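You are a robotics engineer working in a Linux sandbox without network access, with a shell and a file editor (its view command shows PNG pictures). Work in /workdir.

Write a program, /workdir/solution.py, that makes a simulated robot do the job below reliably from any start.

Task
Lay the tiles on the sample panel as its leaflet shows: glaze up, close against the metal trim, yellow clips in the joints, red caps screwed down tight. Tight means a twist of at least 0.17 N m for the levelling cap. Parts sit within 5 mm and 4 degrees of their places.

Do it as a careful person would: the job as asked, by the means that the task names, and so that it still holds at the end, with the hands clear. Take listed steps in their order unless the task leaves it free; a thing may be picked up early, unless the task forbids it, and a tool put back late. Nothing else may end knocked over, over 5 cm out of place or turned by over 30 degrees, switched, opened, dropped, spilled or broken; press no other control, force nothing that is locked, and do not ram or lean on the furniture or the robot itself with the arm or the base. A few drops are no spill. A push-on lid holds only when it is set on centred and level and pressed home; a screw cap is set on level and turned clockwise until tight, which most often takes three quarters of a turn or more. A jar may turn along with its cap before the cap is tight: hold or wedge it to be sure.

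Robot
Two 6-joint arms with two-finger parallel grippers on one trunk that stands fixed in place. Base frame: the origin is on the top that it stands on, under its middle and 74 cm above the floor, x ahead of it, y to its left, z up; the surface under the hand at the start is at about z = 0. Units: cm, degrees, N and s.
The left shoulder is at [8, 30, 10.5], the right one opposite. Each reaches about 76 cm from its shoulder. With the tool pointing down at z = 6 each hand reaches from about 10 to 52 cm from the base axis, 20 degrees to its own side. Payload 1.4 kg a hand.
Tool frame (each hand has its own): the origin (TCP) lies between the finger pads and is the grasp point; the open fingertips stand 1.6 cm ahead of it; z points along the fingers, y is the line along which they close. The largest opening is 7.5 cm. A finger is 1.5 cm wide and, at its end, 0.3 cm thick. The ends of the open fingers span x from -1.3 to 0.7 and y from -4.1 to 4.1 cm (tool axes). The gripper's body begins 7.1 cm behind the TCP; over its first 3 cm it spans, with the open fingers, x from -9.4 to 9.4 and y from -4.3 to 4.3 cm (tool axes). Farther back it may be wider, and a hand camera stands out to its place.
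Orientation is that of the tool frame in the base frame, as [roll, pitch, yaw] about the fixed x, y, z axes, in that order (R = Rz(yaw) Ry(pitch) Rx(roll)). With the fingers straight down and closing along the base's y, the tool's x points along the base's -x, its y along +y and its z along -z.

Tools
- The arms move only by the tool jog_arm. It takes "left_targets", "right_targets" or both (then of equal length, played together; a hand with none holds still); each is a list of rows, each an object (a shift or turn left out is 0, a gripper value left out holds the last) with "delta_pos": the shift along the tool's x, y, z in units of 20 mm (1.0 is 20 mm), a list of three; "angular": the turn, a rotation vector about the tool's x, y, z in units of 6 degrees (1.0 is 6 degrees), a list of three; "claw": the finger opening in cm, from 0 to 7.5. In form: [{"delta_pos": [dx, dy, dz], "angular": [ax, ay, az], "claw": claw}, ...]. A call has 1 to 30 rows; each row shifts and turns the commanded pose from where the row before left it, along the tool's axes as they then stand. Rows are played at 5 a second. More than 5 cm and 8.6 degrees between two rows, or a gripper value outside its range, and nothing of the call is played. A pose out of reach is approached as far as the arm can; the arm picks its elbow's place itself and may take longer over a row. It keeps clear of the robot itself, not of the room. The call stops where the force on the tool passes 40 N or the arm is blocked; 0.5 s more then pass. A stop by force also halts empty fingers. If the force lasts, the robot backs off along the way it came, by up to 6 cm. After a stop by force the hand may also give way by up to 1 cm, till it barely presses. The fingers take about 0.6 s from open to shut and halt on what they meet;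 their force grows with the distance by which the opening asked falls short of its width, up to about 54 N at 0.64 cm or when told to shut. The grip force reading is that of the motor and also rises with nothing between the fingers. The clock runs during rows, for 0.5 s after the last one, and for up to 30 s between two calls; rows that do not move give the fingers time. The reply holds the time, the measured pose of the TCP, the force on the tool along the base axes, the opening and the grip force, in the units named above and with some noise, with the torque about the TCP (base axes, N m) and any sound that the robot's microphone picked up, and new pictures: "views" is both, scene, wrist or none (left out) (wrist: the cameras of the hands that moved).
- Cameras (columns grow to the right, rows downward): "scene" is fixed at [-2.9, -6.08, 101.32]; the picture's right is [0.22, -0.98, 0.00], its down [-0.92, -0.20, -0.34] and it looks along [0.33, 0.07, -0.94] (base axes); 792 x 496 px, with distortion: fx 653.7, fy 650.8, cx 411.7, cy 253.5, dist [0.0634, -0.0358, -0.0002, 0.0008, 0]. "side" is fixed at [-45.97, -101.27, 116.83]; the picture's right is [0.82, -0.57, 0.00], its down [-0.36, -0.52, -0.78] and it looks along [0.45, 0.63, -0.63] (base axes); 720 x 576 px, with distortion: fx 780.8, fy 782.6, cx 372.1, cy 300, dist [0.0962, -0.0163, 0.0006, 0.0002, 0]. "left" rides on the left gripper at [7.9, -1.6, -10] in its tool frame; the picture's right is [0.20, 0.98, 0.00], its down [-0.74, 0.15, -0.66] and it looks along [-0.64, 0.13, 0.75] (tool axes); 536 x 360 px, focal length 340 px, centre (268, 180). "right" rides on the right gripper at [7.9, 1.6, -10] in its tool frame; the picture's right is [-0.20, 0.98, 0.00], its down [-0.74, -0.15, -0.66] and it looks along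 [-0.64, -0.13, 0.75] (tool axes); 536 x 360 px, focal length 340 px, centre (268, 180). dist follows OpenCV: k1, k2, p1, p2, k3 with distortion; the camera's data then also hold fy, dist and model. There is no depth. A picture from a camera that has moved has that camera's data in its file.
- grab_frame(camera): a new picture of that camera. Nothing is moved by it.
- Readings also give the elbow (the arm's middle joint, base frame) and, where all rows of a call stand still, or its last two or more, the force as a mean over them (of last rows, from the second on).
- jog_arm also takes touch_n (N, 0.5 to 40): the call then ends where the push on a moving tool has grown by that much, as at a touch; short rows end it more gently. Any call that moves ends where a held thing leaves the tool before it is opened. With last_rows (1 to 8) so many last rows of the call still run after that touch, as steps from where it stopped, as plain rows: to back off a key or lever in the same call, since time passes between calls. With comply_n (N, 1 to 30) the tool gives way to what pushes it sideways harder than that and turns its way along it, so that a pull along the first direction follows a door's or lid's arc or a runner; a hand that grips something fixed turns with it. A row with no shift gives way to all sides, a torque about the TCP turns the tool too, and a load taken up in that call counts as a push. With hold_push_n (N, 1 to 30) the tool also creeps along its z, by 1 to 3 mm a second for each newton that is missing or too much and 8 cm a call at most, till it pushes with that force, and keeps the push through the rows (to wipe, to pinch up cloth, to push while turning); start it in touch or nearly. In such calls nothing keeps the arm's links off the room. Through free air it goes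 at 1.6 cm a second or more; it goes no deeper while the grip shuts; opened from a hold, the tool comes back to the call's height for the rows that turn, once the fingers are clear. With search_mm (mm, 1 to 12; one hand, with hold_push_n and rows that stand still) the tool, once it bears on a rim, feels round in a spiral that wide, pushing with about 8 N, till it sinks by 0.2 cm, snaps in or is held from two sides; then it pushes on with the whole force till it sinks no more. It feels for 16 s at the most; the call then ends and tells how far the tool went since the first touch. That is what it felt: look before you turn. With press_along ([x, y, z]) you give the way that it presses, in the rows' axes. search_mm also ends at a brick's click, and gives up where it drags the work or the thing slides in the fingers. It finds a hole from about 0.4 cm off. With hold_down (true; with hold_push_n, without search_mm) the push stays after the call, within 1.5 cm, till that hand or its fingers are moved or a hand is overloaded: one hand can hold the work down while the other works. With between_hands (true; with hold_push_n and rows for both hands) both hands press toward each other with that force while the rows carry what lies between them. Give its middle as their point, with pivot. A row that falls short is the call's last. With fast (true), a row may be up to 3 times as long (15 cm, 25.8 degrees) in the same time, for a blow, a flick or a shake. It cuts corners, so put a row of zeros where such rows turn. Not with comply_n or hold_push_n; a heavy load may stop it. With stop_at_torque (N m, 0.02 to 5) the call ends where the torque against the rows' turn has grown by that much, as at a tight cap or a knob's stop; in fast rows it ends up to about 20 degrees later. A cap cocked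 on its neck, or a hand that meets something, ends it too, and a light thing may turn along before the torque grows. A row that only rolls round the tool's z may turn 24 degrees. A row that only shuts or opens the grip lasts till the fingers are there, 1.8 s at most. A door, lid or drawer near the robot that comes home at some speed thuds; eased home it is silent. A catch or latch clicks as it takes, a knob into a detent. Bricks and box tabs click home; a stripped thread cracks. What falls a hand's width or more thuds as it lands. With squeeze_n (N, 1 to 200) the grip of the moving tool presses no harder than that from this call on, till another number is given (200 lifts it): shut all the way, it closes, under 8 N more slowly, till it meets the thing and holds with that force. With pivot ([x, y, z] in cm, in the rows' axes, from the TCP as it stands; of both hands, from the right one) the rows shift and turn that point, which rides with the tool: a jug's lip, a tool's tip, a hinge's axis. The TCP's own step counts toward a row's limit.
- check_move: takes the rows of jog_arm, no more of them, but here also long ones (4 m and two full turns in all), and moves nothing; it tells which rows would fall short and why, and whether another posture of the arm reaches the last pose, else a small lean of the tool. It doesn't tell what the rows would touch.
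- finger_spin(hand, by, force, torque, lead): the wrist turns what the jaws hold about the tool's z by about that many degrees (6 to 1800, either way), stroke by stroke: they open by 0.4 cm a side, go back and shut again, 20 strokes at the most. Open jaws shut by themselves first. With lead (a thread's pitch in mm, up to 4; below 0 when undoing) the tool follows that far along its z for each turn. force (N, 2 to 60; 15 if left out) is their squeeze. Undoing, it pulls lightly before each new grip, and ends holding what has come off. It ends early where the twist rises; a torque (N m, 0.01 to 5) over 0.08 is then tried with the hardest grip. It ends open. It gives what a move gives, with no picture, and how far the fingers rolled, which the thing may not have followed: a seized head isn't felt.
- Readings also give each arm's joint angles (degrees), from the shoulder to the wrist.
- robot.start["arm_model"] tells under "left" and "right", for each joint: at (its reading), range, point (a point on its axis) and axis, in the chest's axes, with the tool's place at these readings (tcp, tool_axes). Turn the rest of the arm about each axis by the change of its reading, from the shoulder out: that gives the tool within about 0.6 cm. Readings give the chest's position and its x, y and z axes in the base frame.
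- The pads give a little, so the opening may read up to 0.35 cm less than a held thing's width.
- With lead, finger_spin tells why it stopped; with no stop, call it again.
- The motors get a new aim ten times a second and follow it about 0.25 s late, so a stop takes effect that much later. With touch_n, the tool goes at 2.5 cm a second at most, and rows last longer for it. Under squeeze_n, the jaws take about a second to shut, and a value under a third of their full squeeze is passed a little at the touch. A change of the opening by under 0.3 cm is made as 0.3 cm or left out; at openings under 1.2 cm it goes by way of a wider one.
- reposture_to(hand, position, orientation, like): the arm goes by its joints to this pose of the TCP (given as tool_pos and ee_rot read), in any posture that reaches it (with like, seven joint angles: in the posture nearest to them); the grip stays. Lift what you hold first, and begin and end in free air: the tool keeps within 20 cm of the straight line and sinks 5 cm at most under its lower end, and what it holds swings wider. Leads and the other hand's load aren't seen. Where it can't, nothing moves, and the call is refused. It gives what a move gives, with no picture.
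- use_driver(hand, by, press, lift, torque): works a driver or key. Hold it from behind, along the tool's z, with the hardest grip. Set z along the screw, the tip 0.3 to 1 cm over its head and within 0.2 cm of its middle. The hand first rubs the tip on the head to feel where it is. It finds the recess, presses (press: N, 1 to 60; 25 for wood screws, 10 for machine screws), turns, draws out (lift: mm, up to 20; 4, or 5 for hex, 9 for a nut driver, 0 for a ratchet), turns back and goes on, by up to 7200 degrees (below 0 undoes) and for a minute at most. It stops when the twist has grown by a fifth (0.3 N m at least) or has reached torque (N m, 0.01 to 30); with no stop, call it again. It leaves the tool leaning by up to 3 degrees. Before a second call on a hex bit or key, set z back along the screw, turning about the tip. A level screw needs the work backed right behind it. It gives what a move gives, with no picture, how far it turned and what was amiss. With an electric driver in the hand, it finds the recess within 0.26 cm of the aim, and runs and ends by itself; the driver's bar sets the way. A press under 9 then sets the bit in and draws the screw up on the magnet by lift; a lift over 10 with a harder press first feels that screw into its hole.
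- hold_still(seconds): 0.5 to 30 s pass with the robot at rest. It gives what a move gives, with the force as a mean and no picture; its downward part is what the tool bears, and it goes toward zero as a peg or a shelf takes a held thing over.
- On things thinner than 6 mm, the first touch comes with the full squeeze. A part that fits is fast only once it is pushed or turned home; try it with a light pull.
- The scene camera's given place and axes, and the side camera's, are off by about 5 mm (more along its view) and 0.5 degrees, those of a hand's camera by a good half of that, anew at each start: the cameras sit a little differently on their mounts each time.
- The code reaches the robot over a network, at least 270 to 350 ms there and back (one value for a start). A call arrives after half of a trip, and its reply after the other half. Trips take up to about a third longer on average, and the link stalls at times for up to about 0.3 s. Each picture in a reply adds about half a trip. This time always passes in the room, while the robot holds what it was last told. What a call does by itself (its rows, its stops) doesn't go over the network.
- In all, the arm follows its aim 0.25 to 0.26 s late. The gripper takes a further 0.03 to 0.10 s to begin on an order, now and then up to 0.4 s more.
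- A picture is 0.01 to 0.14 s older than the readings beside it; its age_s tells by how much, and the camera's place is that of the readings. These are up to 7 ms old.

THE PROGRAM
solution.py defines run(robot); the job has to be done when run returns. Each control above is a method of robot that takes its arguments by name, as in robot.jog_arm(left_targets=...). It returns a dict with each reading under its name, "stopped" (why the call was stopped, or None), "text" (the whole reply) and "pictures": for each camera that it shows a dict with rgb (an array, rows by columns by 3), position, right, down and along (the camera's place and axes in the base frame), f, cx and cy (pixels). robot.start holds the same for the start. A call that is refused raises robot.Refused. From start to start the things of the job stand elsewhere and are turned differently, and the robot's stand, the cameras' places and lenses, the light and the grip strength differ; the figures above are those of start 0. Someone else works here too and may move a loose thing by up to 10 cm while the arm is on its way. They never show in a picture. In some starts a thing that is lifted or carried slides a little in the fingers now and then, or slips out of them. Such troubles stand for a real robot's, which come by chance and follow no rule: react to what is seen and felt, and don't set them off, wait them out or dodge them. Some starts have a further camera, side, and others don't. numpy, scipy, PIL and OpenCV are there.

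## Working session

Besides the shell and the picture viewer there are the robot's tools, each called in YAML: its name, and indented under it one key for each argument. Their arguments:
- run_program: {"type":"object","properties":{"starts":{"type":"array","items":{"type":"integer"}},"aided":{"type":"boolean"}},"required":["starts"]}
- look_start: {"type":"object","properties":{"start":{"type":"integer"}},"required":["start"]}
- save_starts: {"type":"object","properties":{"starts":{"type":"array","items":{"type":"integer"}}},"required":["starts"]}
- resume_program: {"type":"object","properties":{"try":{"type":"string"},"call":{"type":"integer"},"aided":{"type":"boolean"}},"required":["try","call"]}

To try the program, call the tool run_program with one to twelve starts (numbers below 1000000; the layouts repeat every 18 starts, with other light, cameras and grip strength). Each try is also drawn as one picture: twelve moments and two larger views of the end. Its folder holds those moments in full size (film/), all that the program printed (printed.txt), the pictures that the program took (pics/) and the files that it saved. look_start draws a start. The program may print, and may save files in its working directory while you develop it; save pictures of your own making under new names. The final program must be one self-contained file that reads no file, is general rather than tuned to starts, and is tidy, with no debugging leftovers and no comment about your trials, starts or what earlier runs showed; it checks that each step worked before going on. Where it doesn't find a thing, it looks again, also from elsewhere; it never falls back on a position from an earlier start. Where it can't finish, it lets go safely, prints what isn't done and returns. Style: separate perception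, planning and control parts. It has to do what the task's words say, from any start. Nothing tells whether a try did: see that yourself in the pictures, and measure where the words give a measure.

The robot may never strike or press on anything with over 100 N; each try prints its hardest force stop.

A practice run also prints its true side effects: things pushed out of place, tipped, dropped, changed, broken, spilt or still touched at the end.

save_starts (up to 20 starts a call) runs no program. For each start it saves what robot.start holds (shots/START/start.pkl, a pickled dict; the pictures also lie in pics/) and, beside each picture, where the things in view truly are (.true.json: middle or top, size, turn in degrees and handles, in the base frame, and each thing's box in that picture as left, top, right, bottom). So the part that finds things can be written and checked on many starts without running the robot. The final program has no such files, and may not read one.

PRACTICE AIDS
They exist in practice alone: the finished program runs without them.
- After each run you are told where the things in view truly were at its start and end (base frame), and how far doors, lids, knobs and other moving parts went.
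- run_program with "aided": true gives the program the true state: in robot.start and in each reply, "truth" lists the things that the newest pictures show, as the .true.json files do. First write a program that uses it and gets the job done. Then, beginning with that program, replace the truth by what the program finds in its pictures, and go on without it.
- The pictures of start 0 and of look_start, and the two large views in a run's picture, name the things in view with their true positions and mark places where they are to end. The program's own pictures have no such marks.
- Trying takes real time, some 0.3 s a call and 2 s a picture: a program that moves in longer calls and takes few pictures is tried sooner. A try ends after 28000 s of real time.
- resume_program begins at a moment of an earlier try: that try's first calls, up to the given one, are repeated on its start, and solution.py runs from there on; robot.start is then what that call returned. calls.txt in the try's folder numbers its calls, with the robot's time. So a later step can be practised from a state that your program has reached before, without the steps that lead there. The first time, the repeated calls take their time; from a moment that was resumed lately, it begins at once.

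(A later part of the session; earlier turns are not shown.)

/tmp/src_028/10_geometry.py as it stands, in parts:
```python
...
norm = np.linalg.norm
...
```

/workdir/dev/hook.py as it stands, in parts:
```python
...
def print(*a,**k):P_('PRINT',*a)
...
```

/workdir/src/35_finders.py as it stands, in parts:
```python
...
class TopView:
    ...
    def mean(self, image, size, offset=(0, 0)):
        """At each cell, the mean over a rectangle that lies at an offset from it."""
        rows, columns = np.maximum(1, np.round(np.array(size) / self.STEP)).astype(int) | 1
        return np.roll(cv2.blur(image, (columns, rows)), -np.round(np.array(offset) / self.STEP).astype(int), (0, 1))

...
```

run_program:
  starts: [55,57,60,62,63,64,69,71,72,74,77,79]
  aided: true

```text
start 55: the program ran to its end; ended at 1346 s after 613 calls; force stops 0; side effects: none; picture: runs/031_start55/film.png
truly, at the start (base frame, cm): tile sample panel middle [38.5, 9.5, 2.7], turned -90.0 degrees; green brick tile middle [46.0, 37.0, 2.2], turned -90.0 degrees; white brick tile middle [46.0, -18.0, 2.2], turned -90.0 degrees; white brick tile middle [37.8, -18.0, 2.2], turned -90.0 degrees; green brick tile middle [37.8, 37.0, 2.2], turned -90.0 degrees; green brick tile middle [29.6, 37.0, 2.2], turned -90.0 degrees; white brick tile middle [29.6, -18.0, 2.2], turned -90.0 degrees; levelling clip middle [22.6, 39.0, 2.9], turned 128.0 degrees; levelling clip middle [21.8, 31.0, 2.9], turned 168.0 degrees; levelling clip middle [15.2, 14.6, 2.0], turned 4.0 degrees; levelling clip middle [21.6, 14.3, 2.9], turned -166.0 degrees; levelling cap middle [21.6, 7.6, 2.4], turned 87.0 degrees; levelling cap middle [18.8, -2.7, 2.2], turned -149.0 degrees; levelling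 cap middle [23.3, -9.4, 2.4], turned 8.0 degrees; levelling cap middle [7.8, -9.5, 1.5], turned -79.0 degrees; tile sample kit board middle [34.5, 9.5, 0.9], turned -90.0 degrees
truly, at the end (base frame, cm): tile sample panel middle [38.7, 9.5, 2.7], turned -90.0 degrees; green brick tile middle [34.2, 17.2, 3.9], turned 90.0 degrees; white brick tile middle [44.6, 2.1, 3.9], turned -89.0 degrees; white brick tile middle [34.1, 2.1, 3.9], turned -89.0 degrees; green brick tile middle [44.7, 17.2, 3.9], turned 90.0 degrees; green brick tile middle [39.4, 2.1, 3.9], turned 92.0 degrees; white brick tile middle [39.5, 17.2, 3.9], turned -89.0 degrees; levelling clip middle [36.9, -1.2, 5.1], turned 88.0 degrees; levelling clip middle [36.9, 14.2, 5.1], turned 87.0 degrees; levelling clip middle [41.9, 4.9, 5.1], turned -92.0 degrees; levelling clip middle [42.1, 20.2, 5.1], turned 88.0 degrees; levelling cap middle [42.1, 20.2, 5.8], turned 102.0 degrees; levelling cap middle [36.9, -1.2, 5.8], turned 152.0 degrees; levelling cap middle [41.9, 4.9, 5.8], turned 18.0 degrees; levelling cap middle [36.9, 14.2, 5.8], turned -123.0 degrees; brown mailer right inner wall middle [10.3, 80.9, 0.2], turned to 0.0 degrees (shut 90.0, open 0.0)
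truly, parts that move: brown mailer right inner wall turns from 90 (shut) to 0 (open) degrees: 0 at the start, 0 to 0 on the way, 0 at the end
[613 1346] PRINT done 14

start 57: the program ran to its end; ended at 1382 s after 648 calls; force stops 0; side effects: none; picture: runs/031_start57/film.png
truly, at the start (base frame, cm): tile sample panel middle [38.5, 9.5, 2.7], turned -90.0 degrees; green brick tile middle [46.0, 37.0, 2.2], turned -90.0 degrees; white brick tile middle [46.0, -18.0, 2.2], turned -90.0 degrees; white brick tile middle [37.8, -18.0, 2.2], turned -90.0 degrees; green brick tile middle [37.8, 37.0, 2.2], turned -90.0 degrees; green brick tile middle [29.6, 37.0, 2.2], turned -90.0 degrees; white brick tile middle [29.6, -18.0, 2.2], turned -90.0 degrees; levelling clip middle [17.3, 38.7, 2.0], turned 64.0 degrees; levelling clip middle [23.1, 33.3, 2.9], turned 113.0 degrees; levelling clip middle [12.4, 12.6, 2.0], turned -143.0 degrees; levelling clip middle [24.4, 19.6, 2.9], turned -164.0 degrees; levelling cap middle [21.4, 5.8, 2.4], turned 149.0 degrees; levelling cap middle [23.0, -1.5, 2.4], turned -90.0 degrees; levelling cap middle [20.7, -7.8, 2.4], turned 35.0 degrees; levelling cap middle [9.7, -6.2, 1.5], turned 56.0 degrees; tile sample kit board middle [34.5, 9.5, 0.9], turned -90.0 degrees
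truly, at the end (base frame, cm): tile sample panel middle [38.7, 9.6, 2.7], turned -90.0 degrees; green brick tile middle [39.4, 2.2, 3.9], turned 92.0 degrees; white brick tile middle [44.6, 1.9, 3.9], turned -90.0 degrees; white brick tile middle [34.2, 1.9, 3.9], turned -90.0 degrees; green brick tile middle [44.7, 17.1, 3.9], turned -90.0 degrees; green brick tile middle [34.1, 17.2, 3.9], turned 90.0 degrees; white brick tile middle [39.5, 17.2, 3.9], turned -89.0 degrees; levelling clip middle [36.9, -1.1, 5.1], turned -93.0 degrees; levelling clip middle [42.1, 20.2, 5.1], turned 88.0 degrees; levelling clip middle [36.8, 14.2, 5.1], turned -93.0 degrees; levelling clip middle [42.0, 4.9, 5.1], turned 88.0 degrees; levelling cap middle [36.8, 14.2, 5.8], turned 69.0 degrees; levelling cap middle [36.9, -1.1, 5.8], turned -137.0 degrees; levelling cap middle [42.0, 4.9, 5.8], turned 36.0 degrees; levelling cap middle [42.1, 20.2, 5.8], turned 94.0 degrees; wax tin middle [23.0, 73.5, 1.0], turned -90.0 degrees
[648 1381] PRINT done 14

start 60: the program ran to its end; ended at 1611 s after 736 calls; force stops 0; side effects: none; picture: runs/031_start60/film.png
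truly, at the start (base frame, cm): tile sample panel middle [38.5, 4.5, 2.7], turned -90.0 degrees; green brick tile middle [46.0, 32.0, 2.2], turned -90.0 degrees; white brick tile middle [46.0, -23.0, 2.2], turned -90.0 degrees; white brick tile middle [37.8, -23.0, 2.2], turned -90.0 degrees; green brick tile middle [37.8, 32.0, 2.2], turned -90.0 degrees; green brick tile middle [29.6, 32.0, 2.2], turned -90.0 degrees; white brick tile middle [29.6, -23.0, 2.2], turned -90.0 degrees; levelling clip middle [17.6, 33.9, 2.5], turned -38.0 degrees; levelling clip middle [20.6, 28.9, 2.9], turned 79.0 degrees; levelling clip middle [20.4, 15.4, 2.9], turned -173.0 degrees; levelling clip middle [12.8, 9.9, 2.0], turned -179.0 degrees; levelling cap middle [23.0, 0.5, 2.4], turned -90.0 degrees; levelling cap middle [11.0, -0.9, 1.5], turned 111.0 degrees; levelling cap middle [18.0, -12.3, 2.0], turned -90.0 degrees; levelling cap middle [20.5, -23.1, 2.4], turned -122.0 degrees; tile sample kit board middle [34.5, 4.5, 0.9], turned -90.0 degrees
truly, at the end (base frame, cm): tile sample panel middle [38.7, 4.6, 2.7], turned -90.0 degrees; green brick tile middle [39.3, -2.9, 3.9], turned 91.0 degrees; white brick tile middle [44.6, -3.1, 3.9], turned -89.0 degrees; white brick tile middle [39.5, 12.2, 3.9], turned -89.0 degrees; green brick tile middle [34.2, 12.2, 3.9], turned 90.0 degrees; green brick tile middle [44.8, 12.2, 3.9], turned 90.0 degrees; white brick tile middle [33.9, -3.3, 3.9], turned -91.0 degrees; levelling clip middle [36.9, 9.2, 5.1], turned -93.0 degrees; levelling clip middle [36.6, -6.2, 5.1], turned -92.0 degrees; levelling clip middle [41.9, 0.0, 5.1], turned 89.0 degrees; levelling clip middle [42.1, 15.2, 5.1], turned 88.0 degrees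; levelling cap middle [36.9, 9.2, 5.8], turned -141.0 degrees; levelling cap middle [42.1, 15.2, 5.8], turned 69.0 degrees; levelling cap middle [41.9, 0.0, 5.8], turned -69.0 degrees; levelling cap middle [36.6, -6.2, 5.8], turned -89.0 degrees; wax tin middle [23.0, 68.5, 1.0], turned -90.0 degrees
truly, parts that move: brown mailer right inner wall turns from 90 (shut) to 0 (open) degrees: 0 at the start, 0 to 0 on the way, 0 at the end
[736 1611] PRINT done 14

start 62: the program ran to its end; ended at 1352 s after 632 calls; force stops 0; side effects: none; picture: runs/031_start62/film.png
truly, at the start (base frame, cm): tile sample panel middle [38.5, -0.5, 2.7], turned -90.0 degrees; green brick tile middle [46.0, 27.0, 2.2], turned -90.0 degrees; white brick tile middle [46.0, -28.0, 2.2], turned -90.0 degrees; white brick tile middle [37.8, -28.0, 2.2], turned -90.0 degrees; green brick tile middle [37.8, 27.0, 2.2], turned -90.0 degrees; green brick tile middle [29.6, 27.0, 2.2], turned -90.0 degrees; white brick tile middle [29.6, -28.0, 2.2], turned -90.0 degrees; levelling clip middle [13.6, 21.8, 2.0], turned 143.0 degrees; levelling clip middle [24.4, 13.9, 2.9], turned 31.0 degrees; levelling clip middle [14.4, 11.5, 2.0], turned -116.0 degrees; levelling clip middle [13.1, -1.5, 2.0], turned -34.0 degrees; levelling cap middle [20.3, -4.2, 2.4], turned -171.0 degrees; levelling cap middle [20.4, -12.7, 2.4], turned -40.0 degrees; levelling cap middle [20.1, -24.7, 2.4], turned 38.0 degrees; levelling cap middle [23.0, -35.8, 2.4], turned 150.0 degrees; tile sample kit board middle [34.5, -0.5, 0.9], turned -90.0 degrees
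truly, at the end (base frame, cm): tile sample panel middle [38.6, -0.5, 2.7], turned -90.0 degrees; green brick tile middle [44.7, 7.2, 3.9], turned -90.0 degrees; white brick tile middle [39.5, 7.2, 3.9], turned -89.0 degrees; white brick tile middle [44.5, -7.9, 3.9], turned -89.0 degrees; green brick tile middle [39.3, -8.0, 3.9], turned -87.0 degrees; green brick tile middle [33.9, 7.1, 3.9], turned -92.0 degrees; white brick tile middle [34.0, -8.1, 3.9], turned -89.0 degrees; levelling clip middle [36.8, -11.2, 5.1], turned 88.0 degrees; levelling clip middle [36.9, 4.2, 5.1], turned -93.0 degrees; levelling clip middle [42.1, 10.2, 5.1], turned -92.0 degrees; levelling clip middle [41.8, -5.1, 5.1], turned -91.0 degrees; levelling cap middle [36.9, 4.2, 5.8], turned -176.0 degrees; levelling cap middle [42.1, 10.2, 5.8], turned -35.0 degrees; levelling cap middle [41.8, -5.1, 5.8], turned 85.0 degrees; levelling cap middle [36.8, -11.2, 5.8], turned 127.0 degrees; wax tin middle [23.0, 63.5, 1.0], turned -90.0 degrees
[632 1352] PRINT done 14

start 63: the program ran to its end; ended at 1457 s after 677 calls; force stops 0; side effects: none; picture: runs/031_start63/film.png
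truly, at the start (base frame, cm): tile sample panel middle [38.5, 9.5, 2.7], turned -90.0 degrees; green brick tile middle [46.0, 37.0, 2.2], turned -90.0 degrees; white brick tile middle [46.0, -18.0, 2.2], turned -90.0 degrees; white brick tile middle [37.8, -18.0, 2.2], turned -90.0 degrees; green brick tile middle [37.8, 37.0, 2.2], turned -90.0 degrees; green brick tile middle [29.6, 37.0, 2.2], turned -90.0 degrees; white brick tile middle [29.6, -18.0, 2.2], turned -90.0 degrees; levelling clip middle [20.2, 35.3, 2.9], turned 102.0 degrees; levelling clip middle [17.2, 26.7, 2.3], turned -68.0 degrees; levelling clip middle [18.1, 20.4, 2.5], turned -94.0 degrees; levelling clip middle [16.0, 13.2, 0.9], turned 170.0 degrees; levelling cap middle [23.0, 5.5, 2.4], turned -90.0 degrees; levelling cap middle [19.6, -1.9, 2.4], turned 50.0 degrees; levelling cap middle [21.7, -9.2, 2.4], turned 126.0 degrees; levelling cap middle [20.2, -16.3, 2.4], turned 107.0 degrees; tile sample kit board middle [34.5, 9.5, 0.9], turned -90.0 degrees
truly, at the end (base frame, cm): tile sample panel middle [38.6, 9.5, 2.7], turned -90.0 degrees; green brick tile middle [39.4, 2.1, 3.9], turned 92.0 degrees; white brick tile middle [44.6, 2.1, 3.9], turned -89.0 degrees; white brick tile middle [34.1, 1.8, 3.9], turned -89.0 degrees; green brick tile middle [34.2, 17.2, 3.9], turned 90.0 degrees; green brick tile middle [44.7, 17.2, 3.9], turned 90.0 degrees; white brick tile middle [39.5, 17.2, 3.9], turned -89.0 degrees; levelling clip middle [42.1, 20.2, 5.1], turned -93.0 degrees; levelling clip middle [36.9, 14.2, 5.1], turned 87.0 degrees; levelling clip middle [41.9, 4.9, 5.1], turned -91.0 degrees; levelling clip middle [36.8, -1.2, 5.1], turned 88.0 degrees; levelling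 cap middle [42.1, 20.2, 5.8], turned -76.0 degrees; levelling cap middle [36.9, 14.2, 5.8], turned 131.0 degrees; levelling cap middle [41.9, 4.9, 5.8], turned 127.0 degrees; levelling cap middle [36.8, -1.2, 5.8], turned 133.0 degrees; wax tin middle [23.0, 73.5, 1.0], turned -90.0 degrees
[677 1457] PRINT done 14

start 64: the program ran to its end; ended at 1431 s after 653 calls; force stops 0; side effects: none; picture: runs/031_start64/film.png
truly, at the start (base frame, cm): tile sample panel middle [38.5, 4.5, 2.7], turned -90.0 degrees; green brick tile middle [46.0, 32.0, 2.2], turned -90.0 degrees; white brick tile middle [46.0, -23.0, 2.2], turned -90.0 degrees; white brick tile middle [37.8, -23.0, 2.2], turned -90.0 degrees; green brick tile middle [37.8, 32.0, 2.2], turned -90.0 degrees; green brick tile middle [29.6, 32.0, 2.2], turned -90.0 degrees; white brick tile middle [29.6, -23.0, 2.2], turned -90.0 degrees; levelling clip middle [22.4, 32.9, 2.9], turned 25.0 degrees; levelling clip middle [23.0, 22.5, 2.9], turned -90.0 degrees; levelling clip middle [24.6, 12.2, 2.9], turned 4.0 degrees; levelling clip middle [18.0, 8.4, 2.5], turned 103.0 degrees; levelling cap middle [24.7, 2.8, 2.4], turned -137.0 degrees; levelling cap middle [10.8, 2.0, 1.5], turned 105.0 degrees; levelling cap middle [23.9, -9.9, 2.4], turned -153.0 degrees; levelling cap middle [13.5, -9.5, 1.5], turned -127.0 degrees; tile sample kit board middle [34.5, 4.5, 0.9], turned -90.0 degrees
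truly, at the end (base frame, cm): tile sample panel middle [38.7, 4.5, 2.7], turned -90.0 degrees; green brick tile middle [39.2, -3.0, 3.9], turned 93.0 degrees; white brick tile middle [33.9, -3.4, 3.9], turned -89.0 degrees; white brick tile middle [44.4, -2.9, 3.9], turned -88.0 degrees; green brick tile middle [44.7, 12.2, 3.9], turned 90.0 degrees; green brick tile middle [34.0, 12.2, 3.9], turned 91.0 degrees; white brick tile middle [39.4, 12.2, 3.9], turned -89.0 degrees; levelling clip middle [42.0, 15.2, 5.1], turned -92.0 degrees; levelling clip middle [36.7, 9.2, 5.1], turned -93.0 degrees; levelling clip middle [41.7, 0.0, 5.1], turned -90.0 degrees; levelling clip middle [36.7, -6.2, 5.1], turned 89.0 degrees; levelling cap middle [42.0, 15.2, 5.8], turned 136.0 degrees; levelling cap middle [36.7, 9.2, 5.8], turned 67.0 degrees; levelling cap middle [36.7, -6.2, 5.8], turned 176.0 degrees; levelling cap middle [41.7, 0.0, 5.8], turned -107.0 degrees
truly, parts that move: brown mailer right inner wall turns from 90 (shut) to 0 (open) degrees: 0 at the start, 0 to 0 on the way, 0 at the end
[653 1430] PRINT done 14

start 69: the program ran to its end; ended at 1398 s after 645 calls; force stops 0; side effects: none; picture: runs/031_start69/film.png
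truly, at the start (base frame, cm): tile sample panel middle [38.5, 9.5, 2.7], turned -90.0 degrees; green brick tile middle [46.0, 37.0, 2.2], turned -90.0 degrees; white brick tile middle [46.0, -18.0, 2.2], turned -90.0 degrees; white brick tile middle [37.8, -18.0, 2.2], turned -90.0 degrees; green brick tile middle [37.8, 37.0, 2.2], turned -90.0 degrees; green brick tile middle [29.6, 37.0, 2.2], turned -90.0 degrees; white brick tile middle [29.6, -18.0, 2.2], turned -90.0 degrees; levelling clip middle [20.3, 37.6, 2.9], turned 51.0 degrees; levelling clip middle [22.1, 28.9, 2.9], turned 127.0 degrees; levelling clip middle [23.5, 23.3, 2.9], turned 51.0 degrees; levelling clip middle [15.2, 23.3, 2.0], turned 62.0 degrees; levelling cap middle [21.3, 4.5, 2.4], turned -96.0 degrees; levelling cap middle [11.0, 4.3, 1.5], turned -87.0 degrees; levelling cap middle [23.0, -8.5, 2.4], turned -90.0 degrees; levelling cap middle [9.5, -8.3, 1.5], turned -171.0 degrees; tile sample kit board middle [34.5, 9.5, 0.9], turned -90.0 degrees
truly, at the end (base frame, cm): tile sample panel middle [38.7, 9.5, 2.7], turned -90.0 degrees; green brick tile middle [39.5, 2.1, 3.9], turned 92.0 degrees; white brick tile middle [44.7, 2.0, 3.9], turned -90.0 degrees; white brick tile middle [34.2, 2.1, 3.9], turned -90.0 degrees; green brick tile middle [34.1, 17.2, 3.9], turned 90.0 degrees; green brick tile middle [44.7, 17.2, 3.9], turned 90.0 degrees; white brick tile middle [39.5, 17.2, 3.9], turned -89.0 degrees; levelling clip middle [42.1, 20.2, 5.1], turned -92.0 degrees; levelling clip middle [42.0, 4.8, 5.1], turned 88.0 degrees; levelling clip middle [36.9, -1.1, 5.1], turned -93.0 degrees; levelling clip middle [36.9, 14.2, 5.1], turned -93.0 degrees; levelling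 cap middle [42.0, 4.8, 5.8], turned -99.0 degrees; levelling cap middle [36.9, 14.2, 5.8], turned -55.0 degrees; levelling cap middle [36.9, -1.1, 5.8], turned -73.0 degrees; levelling cap middle [42.1, 20.2, 5.8], turned 160.0 degrees; wax tin middle [23.0, 73.5, 1.0], turned -90.0 degrees
[645 1398] PRINT done 14

start 71: the program ran to its end; ended at 1386 s after 631 calls; force stops 0; side effects: none; picture: runs/031_start71/film.png
truly, at the start (base frame, cm): tile sample panel middle [38.5, 9.5, 2.7], turned -90.0 degrees; green brick tile middle [46.0, 37.0, 2.2], turned -90.0 degrees; white brick tile middle [46.0, -18.0, 2.2], turned -90.0 degrees; white brick tile middle [37.8, -18.0, 2.2], turned -90.0 degrees; green brick tile middle [37.8, 37.0, 2.2], turned -90.0 degrees; green brick tile middle [29.6, 37.0, 2.2], turned -90.0 degrees; white brick tile middle [29.6, -18.0, 2.2], turned -90.0 degrees; levelling clip middle [23.0, 33.5, 2.9], turned -90.0 degrees; levelling clip middle [15.7, 15.0, 2.0], turned 161.0 degrees; levelling clip middle [25.3, 21.8, 2.9], turned 28.0 degrees; levelling clip middle [22.9, 12.0, 2.9], turned -179.0 degrees; levelling cap middle [15.7, 6.5, 1.5], turned 111.0 degrees; levelling cap middle [23.0, -1.5, 2.4], turned -90.0 degrees; levelling cap middle [23.0, -8.5, 2.4], turned -90.0 degrees; levelling cap middle [20.5, -17.0, 2.4], turned -162.0 degrees; tile sample kit board middle [34.5, 9.5, 0.9], turned -90.0 degrees
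truly, at the end (base frame, cm): tile sample panel middle [38.7, 9.5, 2.7], turned -90.0 degrees; green brick tile middle [39.4, 2.1, 3.9], turned 92.0 degrees; white brick tile middle [44.6, 2.1, 3.9], turned -89.0 degrees; white brick tile middle [34.1, 2.0, 3.9], turned -89.0 degrees; green brick tile middle [34.2, 17.2, 3.9], turned 90.0 degrees; green brick tile middle [44.7, 17.2, 3.9], turned 90.0 degrees; white brick tile middle [39.5, 17.2, 3.9], turned -89.0 degrees; levelling clip middle [36.9, 14.2, 5.1], turned 87.0 degrees; levelling clip middle [36.8, -1.2, 5.1], turned -92.0 degrees; levelling clip middle [41.9, 4.9, 5.1], turned -91.0 degrees; levelling clip middle [42.1, 20.2, 5.1], turned 88.0 degrees; levelling cap middle [36.9, 14.2, 5.8], turned 133.0 degrees; levelling cap middle [42.1, 20.2, 5.8], turned -111.0 degrees; levelling cap middle [36.8, -1.2, 5.8], turned 132.0 degrees; levelling cap middle [41.9, 4.9, 5.8], turned -154.0 degrees; wax tin middle [23.0, 73.5, 1.0], turned -90.0 degrees
[631 1386] PRINT done 14

start 72: the program ran to its end; ended at 1472 s after 678 calls; force stops 0; side effects: none; picture: runs/031_start72/film.png
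truly, at the start (base frame, cm): tile sample panel middle [38.5, 9.5, 2.7], turned -90.0 degrees; green brick tile middle [46.0, 37.0, 2.2], turned -90.0 degrees; white brick tile middle [46.0, -18.0, 2.2], turned -90.0 degrees; white brick tile middle [37.8, -18.0, 2.2], turned -90.0 degrees; green brick tile middle [37.8, 37.0, 2.2], turned -90.0 degrees; green brick tile middle [29.6, 37.0, 2.2], turned -90.0 degrees; white brick tile middle [29.6, -18.0, 2.2], turned -90.0 degrees; levelling clip middle [19.6, 35.0, 2.9], turned 61.0 degrees; levelling clip middle [23.0, 27.5, 2.9], turned -90.0 degrees; levelling clip middle [24.2, 22.5, 2.9], turned -28.0 degrees; levelling clip middle [17.9, 17.9, 2.5], turned 113.0 degrees; levelling cap middle [18.3, 5.3, 2.1], turned -112.0 degrees; levelling cap middle [18.7, -2.3, 2.2], turned -138.0 degrees; levelling cap middle [23.0, -8.5, 2.4], turned -90.0 degrees; levelling cap middle [11.9, -15.2, 1.5], turned 164.0 degrees; tile sample kit board middle [34.5, 9.5, 0.9], turned -90.0 degrees
truly, at the end (base frame, cm): tile sample panel middle [38.7, 9.5, 2.7], turned -90.0 degrees; green brick tile middle [39.4, 2.1, 3.9], turned 92.0 degrees; white brick tile middle [44.6, 1.8, 3.9], turned -90.0 degrees; white brick tile middle [34.2, 2.1, 3.9], turned -89.0 degrees; green brick tile middle [34.1, 17.2, 3.9], turned 90.0 degrees; green brick tile middle [44.7, 17.2, 3.9], turned 90.0 degrees; white brick tile middle [39.5, 17.2, 3.9], turned -89.0 degrees; levelling clip middle [42.0, 4.9, 5.1], turned -91.0 degrees; levelling clip middle [36.9, 14.2, 5.1], turned -93.0 degrees; levelling clip middle [36.9, -1.1, 5.1], turned -93.0 degrees; levelling clip middle [42.1, 20.2, 5.1], turned 88.0 degrees; levelling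 cap middle [42.1, 20.2, 5.8], turned -113.0 degrees; levelling cap middle [36.9, 14.2, 5.8], turned -125.0 degrees; levelling cap middle [42.0, 4.9, 5.8], turned -90.0 degrees; levelling cap middle [36.9, -1.1, 5.8], turned 177.0 degrees; wax tin middle [23.0, 73.5, 1.0], turned -90.0 degrees
[678 1472] PRINT done 14

start 74: the program ran to its end; ended at 1370 s after 643 calls; force stops 0; side effects: none; picture: runs/031_start74/film.png
truly, at the start (base frame, cm): tile sample panel middle [38.5, 9.5, 2.7], turned -90.0 degrees; green brick tile middle [46.0, 37.0, 2.2], turned -90.0 degrees; white brick tile middle [46.0, -18.0, 2.2], turned -90.0 degrees; white brick tile middle [37.8, -18.0, 2.2], turned -90.0 degrees; green brick tile middle [37.8, 37.0, 2.2], turned -90.0 degrees; green brick tile middle [29.6, 37.0, 2.2], turned -90.0 degrees; white brick tile middle [29.6, -18.0, 2.2], turned -90.0 degrees; levelling clip middle [17.4, 32.1, 2.4], turned -74.0 degrees; levelling clip middle [17.1, 26.1, 2.4], turned -42.0 degrees; levelling clip middle [23.0, 21.5, 2.9], turned -90.0 degrees; levelling clip middle [15.3, 15.8, 0.9], turned 166.0 degrees; levelling cap middle [18.7, 4.6, 2.2], turned -8.0 degrees; levelling cap middle [9.1, -0.6, 1.5], turned -15.0 degrees; levelling cap middle [20.0, -13.5, 2.4], turned -135.0 degrees; levelling cap middle [23.1, -22.3, 2.4], turned 25.0 degrees; tile sample kit board middle [34.5, 9.5, 0.9], turned -90.0 degrees
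truly, at the end (base frame, cm): tile sample panel middle [38.7, 9.5, 2.7], turned -90.0 degrees; green brick tile middle [39.5, 2.1, 3.9], turned 92.0 degrees; white brick tile middle [44.7, 2.1, 3.9], turned -90.0 degrees; white brick tile middle [34.1, 1.9, 3.9], turned -90.0 degrees; green brick tile middle [34.2, 17.2, 3.9], turned 90.0 degrees; green brick tile middle [44.7, 17.2, 3.9], turned 90.0 degrees; white brick tile middle [39.4, 17.2, 3.9], turned -89.0 degrees; levelling clip middle [42.0, 20.2, 5.1], turned -92.0 degrees; levelling clip middle [36.9, 14.2, 5.1], turned -93.0 degrees; levelling clip middle [42.0, 4.9, 5.1], turned -92.0 degrees; levelling clip middle [36.8, -1.1, 5.1], turned 87.0 degrees; levelling cap middle [36.9, 14.2, 5.8], turned -26.0 degrees; levelling cap middle [42.0, 20.2, 5.8], turned -61.0 degrees; levelling cap middle [42.0, 4.9, 5.8], turned -120.0 degrees; levelling cap middle [36.8, -1.1, 5.8], turned 44.0 degrees; wax tin middle [23.0, 73.5, 1.0], turned -90.0 degrees
[643 1370] PRINT done 14

start 77: the program ran to its end; ended at 1496 s after 701 calls; force stops 0; side effects: none; picture: runs/031_start77/film.png
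truly, at the start (base frame, cm): tile sample panel middle [38.5, 9.5, 2.7], turned -90.0 degrees; green brick tile middle [46.0, 37.0, 2.2], turned -90.0 degrees; white brick tile middle [46.0, -18.0, 2.2], turned -90.0 degrees; white brick tile middle [37.8, -18.0, 2.2], turned -90.0 degrees; green brick tile middle [37.8, 37.0, 2.2], turned -90.0 degrees; green brick tile middle [29.6, 37.0, 2.2], turned -90.0 degrees; white brick tile middle [29.6, -18.0, 2.2], turned -90.0 degrees; levelling clip middle [21.8, 37.2, 2.9], turned -19.0 degrees; levelling clip middle [17.3, 30.0, 2.4], turned 121.0 degrees; levelling clip middle [17.0, 22.1, 2.3], turned -35.0 degrees; levelling clip middle [19.9, 15.7, 2.9], turned -55.0 degrees; levelling cap middle [10.8, 8.6, 1.5], turned -11.0 degrees; levelling cap middle [11.9, -3.1, 1.5], turned -44.0 degrees; levelling cap middle [20.0, -14.1, 2.4], turned 39.0 degrees; levelling cap middle [23.0, -21.0, 2.4], turned -13.0 degrees; tile sample kit board middle [34.5, 9.5, 0.9], turned -90.0 degrees
truly, at the end (base frame, cm): tile sample panel middle [38.7, 9.6, 2.7], turned -90.0 degrees; green brick tile middle [39.3, 2.0, 3.9], turned 92.0 degrees; white brick tile middle [44.6, 2.0, 3.9], turned -89.0 degrees; white brick tile middle [34.1, 1.9, 3.9], turned -90.0 degrees; green brick tile middle [34.0, 17.2, 3.9], turned 90.0 degrees; green brick tile middle [44.7, 17.2, 3.9], turned 90.0 degrees; white brick tile middle [39.5, 17.2, 3.9], turned -89.0 degrees; levelling clip middle [36.8, -1.2, 5.1], turned -91.0 degrees; levelling clip middle [42.1, 20.2, 5.1], turned 88.0 degrees; levelling clip middle [36.9, 14.2, 5.1], turned -93.0 degrees; levelling clip middle [41.9, 4.9, 5.1], turned -91.0 degrees; levelling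 cap middle [42.1, 20.2, 5.8], turned -55.0 degrees; levelling cap middle [36.9, 14.2, 5.8], turned -68.0 degrees; levelling cap middle [41.9, 4.9, 5.8], turned 57.0 degrees; levelling cap middle [36.8, -1.2, 5.8], turned -36.0 degrees; wax tin middle [23.0, 73.5, 1.0], turned -90.0 degrees
[701 1496] PRINT done 14

start 79: the program ran to its end; ended at 1426 s after 648 calls; force stops 0; side effects: none; picture: runs/031_start79/film.png
truly, at the start (base frame, cm): tile sample panel middle [38.5, 9.5, 2.7], turned -90.0 degrees; green brick tile middle [46.0, 37.0, 2.2], turned -90.0 degrees; white brick tile middle [46.0, -18.0, 2.2], turned -90.0 degrees; white brick tile middle [37.8, -18.0, 2.2], turned -90.0 degrees; green brick tile middle [37.8, 37.0, 2.2], turned -90.0 degrees; green brick tile middle [29.6, 37.0, 2.2], turned -90.0 degrees; white brick tile middle [29.6, -18.0, 2.2], turned -90.0 degrees; levelling clip middle [18.6, 32.4, 2.7], turned 128.0 degrees; levelling clip middle [23.0, 27.5, 2.9], turned -90.0 degrees; levelling clip middle [21.9, 20.7, 2.9], turned -123.0 degrees; levelling clip middle [24.5, 12.3, 2.9], turned -96.0 degrees; levelling cap middle [23.1, 2.3, 2.4], turned 73.0 degrees; levelling cap middle [12.4, -2.0, 1.5], turned -56.0 degrees; levelling cap middle [11.9, -11.5, 1.5], turned -15.0 degrees; levelling cap middle [23.4, -19.3, 2.4], turned 18.0 degrees; tile sample kit board middle [34.5, 9.5, 0.9], turned -90.0 degrees
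truly, at the end (base frame, cm): tile sample panel middle [38.6, 9.6, 2.7], turned -90.0 degrees; green brick tile middle [39.3, 2.1, 3.9], turned 92.0 degrees; white brick tile middle [44.6, 2.1, 3.9], turned -89.0 degrees; white brick tile middle [34.0, 1.8, 3.9], turned -89.0 degrees; green brick tile middle [34.1, 17.2, 3.9], turned 91.0 degrees; green brick tile middle [44.7, 17.2, 3.9], turned 90.0 degrees; white brick tile middle [39.4, 17.2, 3.9], turned -89.0 degrees; levelling clip middle [36.8, 14.2, 5.1], turned 87.0 degrees; levelling clip middle [42.0, 20.2, 5.1], turned -92.0 degrees; levelling clip middle [41.9, 4.9, 5.1], turned 89.0 degrees; levelling clip middle [36.8, -1.1, 5.1], turned -92.0 degrees; levelling cap middle [42.0, 20.2, 5.8], turned 7.0 degrees; levelling cap middle [36.8, 14.2, 5.8], turned -81.0 degrees; levelling cap middle [41.9, 4.9, 5.8], turned -7.0 degrees; levelling cap middle [36.8, -1.1, 5.8], turned 3.0 degrees; wax tin middle [23.0, 73.5, 1.0], turned -90.0 degrees
[648 1426] PRINT done 14
```

```bash
cd /workdir; for d in runs/031_*; do r=$(basename $d); echo "== $r"; grep -h "PRINT" $d/log.txt | cut -c1-150; python dev/hist.py $r 2>/dev/null | tail -1 | cut -c1-400; done; cat dev/tw.py; cat dev/caps.py
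```

```text
== 031_start55
[613 1346] PRINT done 14
END T1L(0 0 0) T1R(-0.1 0.2 1) T2L(0.1 0 1) T2R(0 0.2 2) T3L(0.1 0 0) T3R(0 0.2 1) c1L(0.1 0 -2) c1R(-0.1 0 -2) c2L(0.2 0 -3) c2R(0.2 -0.1 -2)
== 031_start57
[648 1381] PRINT done 14
END T1L(0 -0.2 0) T1R(-0.1 -0.1 0) T2L(0.1 -0.1 1) T2R(0 0.2 2) T3L(0 -0.1 0) T3R(0.1 -0.1 0) c1L(0.1 -0.1 -2) c1R(0 -0.1 -2) c2L(0.1 -0.1 -3) c2R(0.2 -0.1 -3)
== 031_start60
[144 299] PRINT Setback: the clip of row 1, left does not come to its place.
[198 407] PRINT Setback: the clip of row 1, right stands beside its lane.
[344 699] PRINT Setback: the clip is not where it was.
[736 1611] PRINT done 14
END T1L(0.1 -0.1 0) T1R(-0.1 -0.1 1) T2L(0.1 -0.1 1) T2R(-0.1 0.1 1) T3L(0.1 -0.1 0) T3R(-0.2 -0.3 -1) c1L(0.1 -0.1 -2) c1R(-0.1 0 -1) c2L(0.2 -0.1 -3) c2R(-0.1 -0.2 -2)
== 031_start62
[632 1352] PRINT done 14
END T1L(0.1 0 0) T1R(-0.1 0.2 1) T2L(0.2 0 1) T2R(0 0.1 3) T3L(-0.1 -0.1 -2) T3R(0 0 1) c1L(0.2 0 -2) c1R(-0.1 0 -1) c2L(0.3 0 -3) c2R(0.2 -0.1 -2)
== 031_start63
[566 1197] PRINT Setback: the cap is not where it was.
[590 1244] PRINT Setback: the cap does not go over the stem.
[677 1457] PRINT done 14
END T1L(0.1 0 0) T1R(0 0.2 1) T2L(0.2 0 1) T2R(0.1 0.2 2) T3L(0.2 0 0) T3R(0.1 -0.1 1) c1L(0.2 0 -3) c1R(0 0 -1) c2L(0.3 0 -3) c2R(0.2 -0.1 -2)
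== 031_start64
[159 320] PRINT Setback: the white tile cannot be laid as it is held.
[653 1430] PRINT done 14
END T1L(0 0 0) T1R(-0.3 0.2 2) T2L(0 0 1) T2R(-0.2 0.1 3) T3L(-0.1 0 1) T3R(-0.2 -0.3 1) c1L(0 0 -2) c1R(-0.3 0.1 0) c2L(0 0 -3) c2R(0 -0.1 -1)
== 031_start69
[359 698] PRINT Setback: the cap is not where it was.
[502 1054] PRINT Setback: the left arm stopped: stopped in row 12 (left hand): the held thing left the tool; the commanded pose is now the measured on
[645 1398] PRINT done 14
END T1L(0 0 0) T1R(0 0.1 0) T2L(0.1 0 1) T2R(0.1 0.2 2) T3L(0 0 0) T3R(0.1 0.2 0) c1L(0.1 0 -2) c1R(0 -0.1 -2) c2L(0.2 0 -3) c2R(0.2 0 -3)
== 031_start71
[631 1386] PRINT done 14
END T1L(0 0 0) T1R(-0.1 0.2 1) T2L(0.1 0 1) T2R(0 0.2 2) T3L(0.1 0 0) T3R(0 0.1 1) c1L(0.1 0 -2) c1R(-0.1 0 -1) c2L(0.2 0 -3) c2R(0.1 -0.1 -2)
== 031_start72
[167 338] PRINT Setback: the left hand feels nothing in its way.
[678 1472] PRINT done 14
END T1L(0 0 0) T1R(-0.1 -0.1 0) T2L(0.1 0 1) T2R(0 0.2 2) T3L(0 0 0) T3R(0.1 0.2 1) c1L(0.1 0 -2) c1R(0 0 -1) c2L(0.2 0 -3) c2R(0.2 0 -3)
== 031_start74
[643 1370] PRINT done 14
END T1L(0 0 0) T1R(0 0.2 0) T2L(0 0 1) T2R(0.1 0.2 2) T3L(0.1 0 0) T3R(0 0 0) c1L(0 0 -2) c1R(0 0 -2) c2L(0.2 0 -3) c2R(0.1 0 -3)
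== 031_start77
[281 548] PRINT Setback: the clip of row 2, left does not come to its place.
[625 1314] PRINT Setback: the cap is not where it was.
[701 1496] PRINT done 14
END T1L(0 -0.1 0) T1R(-0.1 0 1) T2L(0.1 -0.1 1) T2R(-0.1 0 2) T3L(-0.1 -0.1 0) T3R(0 -0.1 0) c1L(0.1 -0.1 -2) c1R(-0.1 -0.1 -1) c2L(0.2 -0.1 -3) c2R(0.1 -0.2 -1)
== 031_start79
[648 1426] PRINT done 14
END T1L(0.1 -0.1 0) T1R(0 0.1 1) T2L(0.1 -0.1 1) T2R(0 0.1 2) T3L(0.1 -0.1 1) T3R(0 -0.2 1) c1L(0.1 -0.1 -2) c1R(0 -0.1 -1) c2L(0.2 -0.1 -3) c2R(0.2 -0.1 -2)
import pickle,sys,numpy as np
tr=pickle.load(open('/workdir/runs/%s/trace.pkl'%sys.argv[1],'rb'))
a,b=int(sys.argv[2]),int(sys.argv[3])
for i,(n,ctl,k,r,cm) in enumerate(tr[:-1]):
    th=r.get('truth')
    if not th or not a<=n<=b or ctl!='jog_arm':continue
    if isinstance(th,dict):th=th.get('things',[])
    h='left' if 'left_targets' in k else 'right';tp=np.array(r[h+'_tool_pos'])
    c,l=(min((t for t in th if w in t['name']),key=lambda t:np.linalg.norm(t['centre'][:2]-tp[:2])) for w in('cap','clip'))
    C=tr[i+1][4][h];cy=np.degrees(np.arctan2(C[1,0],C[0,0]))
    print(n,len(k[h+'_targets']),'cmd %.1f yaw %.1f'%(cy,r[h+'_ee_rot'][2]),'Tz',r[h+'_torque'][2],'w',r[h+'_grip_width'],'cap',c['yaw'],'clip',l['yaw'],'rel',(c['yaw']-l['yaw'])%180,'z',c['centre'][2],l['centre'],l['tilt'])
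# caps.py run a b : true poses of caps near the panel per call
import pickle,sys,numpy as np
tr=pickle.load(open('/workdir/runs/%s/trace.pkl'%sys.argv[1],'rb'))
a,b=int(sys.argv[2]),int(sys.argv[3]);last={}
for n,ctl,k,r,cm in tr:
    th=r.get('truth')
    if not th or not a<=n<=b:continue
    if isinstance(th,dict):th=th.get('things',[])
    cl=[t for t in th if 'clip' in t['name']]
    o=[]
    for t in th:
        if 'cap' in t['name']:
            c=min(cl,key=lambda c:np.linalg.norm(np.array(c['centre'][:2])-t['centre'][:2])) if cl else None
            if c is None or np.linalg.norm(np.array(c['centre'][:2])-t['centre'][:2])>2:continue
            s='%s d(%.1f %.1f) z %.1f yaw %d tilt %d | clip z %.1f yaw %d tilt %d'%(t['name'][-8:],*(np.array(t['centre'][:2])-c['centre'][:2]),t['centre'][2],t['yaw'],t['tilt'],c['centre'][2],c['yaw'],c['tilt'])
            key=tuple(np.round(np.array(c['centre'][:2])/3))
            if last.get(key)!=s:o.append(s)
            last[key]=s
    if o:print(n,ctl,' || '.join(o))
```

```bash
cd /workdir && cat > dev/tight.py <<'E'
# tight.py runs... : per cap, twist readings against the true cap-on-clip angle, and what is left at the end
import pickle,sys,numpy as np
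for run in sys.argv[1:]:
    tr=pickle.load(open('/workdir/runs/%s/trace.pkl'%run,'rb'))
    seq={}
    for i,(n,ctl,k,r,cm) in enumerate(tr):
        th=r.get('truth')
        if not th:continue
        if isinstance(th,dict):th=th.get('things',[])
        cl=[t for t in th if 'clip' in t['name']]
        for t in th:
            if 'cap' in t['name'] and t['centre'][2]<5.95 and t['centre'][2]>5.6 and cl:
                c=min(cl,key=lambda c:np.linalg.norm(np.array(c['centre'][:2])-t['centre'][:2]))
                if np.linalg.norm(np.array(c['centre'][:2])-t['centre'][:2])>0.5:continue
                key=(c['centre'][0]>39.4,int(c['centre'][1]>np.mean([x['centre'][1] for x in cl if x['centre'][0]>30])))
                key=next((q for q in seq if np.linalg.norm(np.array(q)-c['centre'][:2])<2),tuple(c['centre'][:2]))
                h='left' if 'left_targets' in k else 'right'
                near=ctl=='jog_arm' and np.linalg.norm(np.array(r[h+'_tool_pos'][:2])-c['centre'][:2])<3.5 and r[h+'_grip_width']<2.6
                seq.setdefault(key,[]).append((n,t['yaw']-c['yaw'],r[h+'_torque'][2] if near else np.nan))
    for key,s in seq.items():
        s=np.array(s);rel=np.degrees(np.unwrap(np.radians(s[:,1]*2)))/2
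        ip=np.nanargmax(s[:,2]);rel=rel-rel[ip]
        pts=[(rel[j],s[j,2]) for j in range(max(0,ip-12),ip+1) if not np.isnan(s[j,2])]
        print(run[4:],np.round(key),'end %+.0f |'%rel[-1],' '.join('%.0f:%.2f'%p for p in pts))
E
python dev/tight.py $(cd runs; ls -d 031_*)
```

```text
start55 [42. 20.] end +0 | 44:0.07 44:0.01 18:-0.05 16:0.10 14:0.15 12:0.16 10:0.28 7:0.30 5:0.36 3:0.37 0:0.48
start55 [42.  5.] end +1 | 35:-0.03 38:0.06 38:-0.02 16:-0.09 15:0.08 12:0.15 9:0.18 8:0.23 5:0.30 3:0.37 0:0.41
start55 [37. 14.] end +1 | 35:0.00 38:0.09 38:-0.03 13:-0.01 12:0.12 9:0.20 6:0.24 3:0.25 1:0.35 0:0.39
start55 [37. -1.] end +1 | 36:0.09 37:0.02 17:-0.03 16:0.10 13:0.14 10:0.19 9:0.23 6:0.30 4:0.32 2:0.33 0:0.41
start57 [42. 20.] end +0 | 14:0.10 12:0.11 10:0.18 7:0.21 5:0.29 3:0.36 2:0.34 2:0.31 2:0.23 2:0.17 2:0.23 2:0.36 0:0.42
start57 [42.  5.] end +0 | 7:0.24 5:0.34 5:0.08 5:0.02 4:0.02 6:-0.18 5:0.07 6:0.19 4:0.34 2:0.36 0:0.43
start57 [37. 14.] end +1 | 15:0.10 12:0.15 9:0.17 7:0.21 5:0.24 4:0.26 4:0.24 4:0.33 4:0.17 4:0.23 4:0.36 2:0.33 0:0.42
start57 [37. -1.] end +0 | 40:0.05 40:0.01 16:-0.01 15:0.07 12:0.13 9:0.20 7:0.21 5:0.30 3:0.34 0:0.38
start60 [42. 15.] end +0 | 35:0.06 35:0.00 15:-0.01 14:0.09 12:0.12 9:0.17 7:0.21 5:0.31 2:0.36 0:0.34 0:0.40
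start60 [42. -0.] end +0 | 95:0.07 15:-0.03 14:0.12 11:0.14 9:0.22 7:0.29 4:0.33 2:0.36 1:0.37 1:0.32 1:0.33 0:0.40
start60 [37.  9.] end +1 | 40:0.00 17:-0.05 16:0.08 13:0.17 10:0.22 8:0.27 5:0.28 4:0.32 2:0.34 0:0.44
start60 [37. -6.] end +0 | 39:0.01 39:-0.02 17:-0.05 16:0.09 14:0.16 12:0.15 10:0.24 7:0.26 4:0.34 2:0.37 0:0.43
start62 [42. 10.] end +1 | 33:-0.02 35:0.05 35:0.00 16:-0.03 15:0.12 12:0.17 10:0.24 7:0.24 5:0.32 3:0.36 0:0.54
start62 [42. -5.] end +1 | 34:0.02 16:-0.01 15:0.07 12:0.13 11:0.21 8:0.27 6:0.28 4:0.30 3:0.28 3:0.23 3:0.27 2:0.34 0:0.41
start62 [37.  4.] end +1 | 31:0.01 15:-0.01 14:0.12 12:0.16 10:0.20 8:0.15 6:0.24 5:0.23 4:0.28 2:0.33 0:0.40
start62 [ 37. -11.] end +1 | 37:0.05 21:-0.08 20:0.05 17:0.04 14:0.14 11:0.17 10:0.19 7:0.23 5:0.30 2:0.31 0:0.38
start63 [42. 20.] end +1 | 37:0.04 37:0.01 15:-0.06 14:0.09 11:0.14 8:0.17 6:0.26 5:0.28 2:0.32 0:0.41
start63 [42.  5.] end +0 | 37:0.00 41:0.03 41:0.02 15:-0.06 15:0.11 13:0.11 10:0.17 7:0.23 4:0.27 3:0.34 0:0.39
start63 [37. 14.] end +3 | 31:0.06 31:0.01 15:-0.03 13:0.06 10:0.12 8:0.15 5:0.17 2:0.18 0:0.38
start63 [37. -1.] end +1 | 30:0.02 30:0.00 15:-0.11 15:0.04 12:0.09 9:0.13 7:0.20 5:0.23 3:0.30 0:0.44
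start64 [42. 15.] end -1 | 35:0.02 39:0.05 40:0.03 14:-0.05 13:0.11 10:0.14 7:0.18 5:0.30 3:0.35 2:0.35 0:0.41
start64 [42. -0.] end +0 | -27:0.04 -27:-0.01 16:-0.07 15:0.11 12:0.18 10:0.24 7:0.24 5:0.33 2:0.37 0:0.41
start64 [37.  9.] end -27 | 0:0.04
start64 [37. -6.] end +0 | 43:-0.02 21:-0.02 20:0.05 17:0.09 14:0.14 12:0.19 9:0.27 8:0.27 5:0.28 3:0.37 0:0.41
start69 [42. 20.] end +0 | 30:0.03 34:0.04 34:0.00 13:-0.07 12:0.12 9:0.16 6:0.19 5:0.24 2:0.30 0:0.38
start69 [42.  5.] end +1 | 20:-0.03 18:0.06 16:0.10 14:0.13 11:0.18 8:0.28 5:0.31 3:0.33 3:0.35 2:0.31 2:0.32 2:0.27 0:0.40
start69 [37. 14.] end +0 | 34:0.10 31:0.12 32:-0.01 16:-0.02 14:0.10 12:0.16 10:0.20 7:0.25 5:0.35 2:0.34 0:0.45
start69 [37. -1.] end +1 | 34:-0.02 21:-0.04 19:0.04 16:0.08 13:0.09 11:0.12 8:0.14 6:0.20 5:0.17 4:0.27 2:0.30 0:0.40
start71 [42. 20.] end -1 | 31:0.02 34:0.05 34:-0.03 15:-0.03 14:0.09 12:0.13 9:0.16 6:0.19 4:0.28 3:0.33 0:0.39
start71 [42.  5.] end +0 | 35:-0.01 22:-0.01 19:0.00 17:0.09 15:0.11 12:0.12 10:0.16 6:0.27 4:0.31 1:0.37 0:0.42
start71 [37. 14.] end +3 | 29:-0.06 33:0.05 33:0.04 15:0.02 13:0.13 10:0.20 8:0.19 6:0.27 3:0.29 0:0.41
start71 [37. -1.] end +0 | 32:-0.03 35:-0.01 35:0.02 14:-0.05 13:0.09 11:0.14 9:0.19 7:0.24 5:0.23 2:0.33 0:0.38
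start72 [42. 20.] end +0 | 35:-0.01 15:-0.05 14:0.11 11:0.19 9:0.17 7:0.26 5:0.35 2:0.36 0:0.41
start72 [42.  5.] end +0 | 35:0.10 34:0.00 16:-0.03 14:0.10 12:0.13 9:0.17 7:0.22 5:0.26 2:0.37 0:0.43
start72 [37. 14.] end +0 | 40:-0.01 19:-0.03 16:0.07 14:0.13 11:0.21 8:0.24 6:0.29 4:0.31 2:0.36 0:0.45
start72 [37. -1.] end +0 | 31:-0.01 29:0.03 26:0.06 23:0.07 21:0.06 18:0.14 15:0.14 12:0.20 10:0.20 7:0.26 4:0.32 2:0.35 0:0.41
start74 [42. 20.] end +1 | 42:-0.02 18:-0.06 16:0.12 15:0.15 12:0.21 10:0.26 7:0.32 6:0.35 3:0.36 0:0.48
start74 [42.  5.] end +0 | 32:-0.02 34:0.06 34:-0.01 15:-0.01 13:0.07 11:0.17 8:0.21 6:0.29 4:0.29 2:0.32 0:0.40
start74 [37. 14.] end +1 | 34:0.01 21:-0.10 20:0.03 17:0.10 14:0.14 11:0.16 9:0.24 6:0.25 5:0.30 2:0.31 0:0.40
start74 [37. -1.] end +1 | 44:0.00 21:-0.09 20:0.08 17:0.09 14:0.12 11:0.14 10:0.17 7:0.26 5:0.29 2:0.36 0:0.43
start77 [42. 20.] end +0 | 14:0.10 13:0.13 10:0.21 7:0.26 5:0.31 4:0.35 3:0.28 3:0.23 3:0.16 3:0.17 3:0.23 2:0.36 0:0.42
start77 [42.  5.] end +0 | 34:0.00 15:-0.02 14:0.12 11:0.13 11:0.12 9:0.16 8:0.23 6:0.25 4:0.32 2:0.34 0:0.39
start77 [37. 14.] end +0 | 32:0.03 15:-0.02 13:0.08 11:0.15 9:0.19 7:0.21 4:0.25 3:0.23 2:0.36 0:0.39
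start77 [37. -1.] end +0 | 36:0.03 37:-0.02 13:0.00 13:0.11 11:0.19 9:0.19 6:0.26 3:0.28 1:0.32 0:0.40
start79 [42. 20.] end +0 | 33:0.06 30:0.01 15:-0.03 14:0.09 12:0.14 8:0.18 7:0.26 5:0.26 2:0.31 0:0.41
start79 [42.  5.] end +0 | 37:-0.01 18:0.01 16:0.04 14:0.13 10:0.21 9:0.20 6:0.29 4:0.33 2:0.37 0:0.41
start79 [37. 14.] end +0 | 9:0.19 9:0.11 9:0.15 8:0.26 6:0.28 4:0.32 2:0.36 0:0.45
start79 [37. -1.] end +2 | 39:0.00 15:-0.05 14:0.10 12:0.11 10:0.19 11:0.16 10:0.17 8:0.24 6:0.29 4:0.32 2:0.16 0:0.42
```

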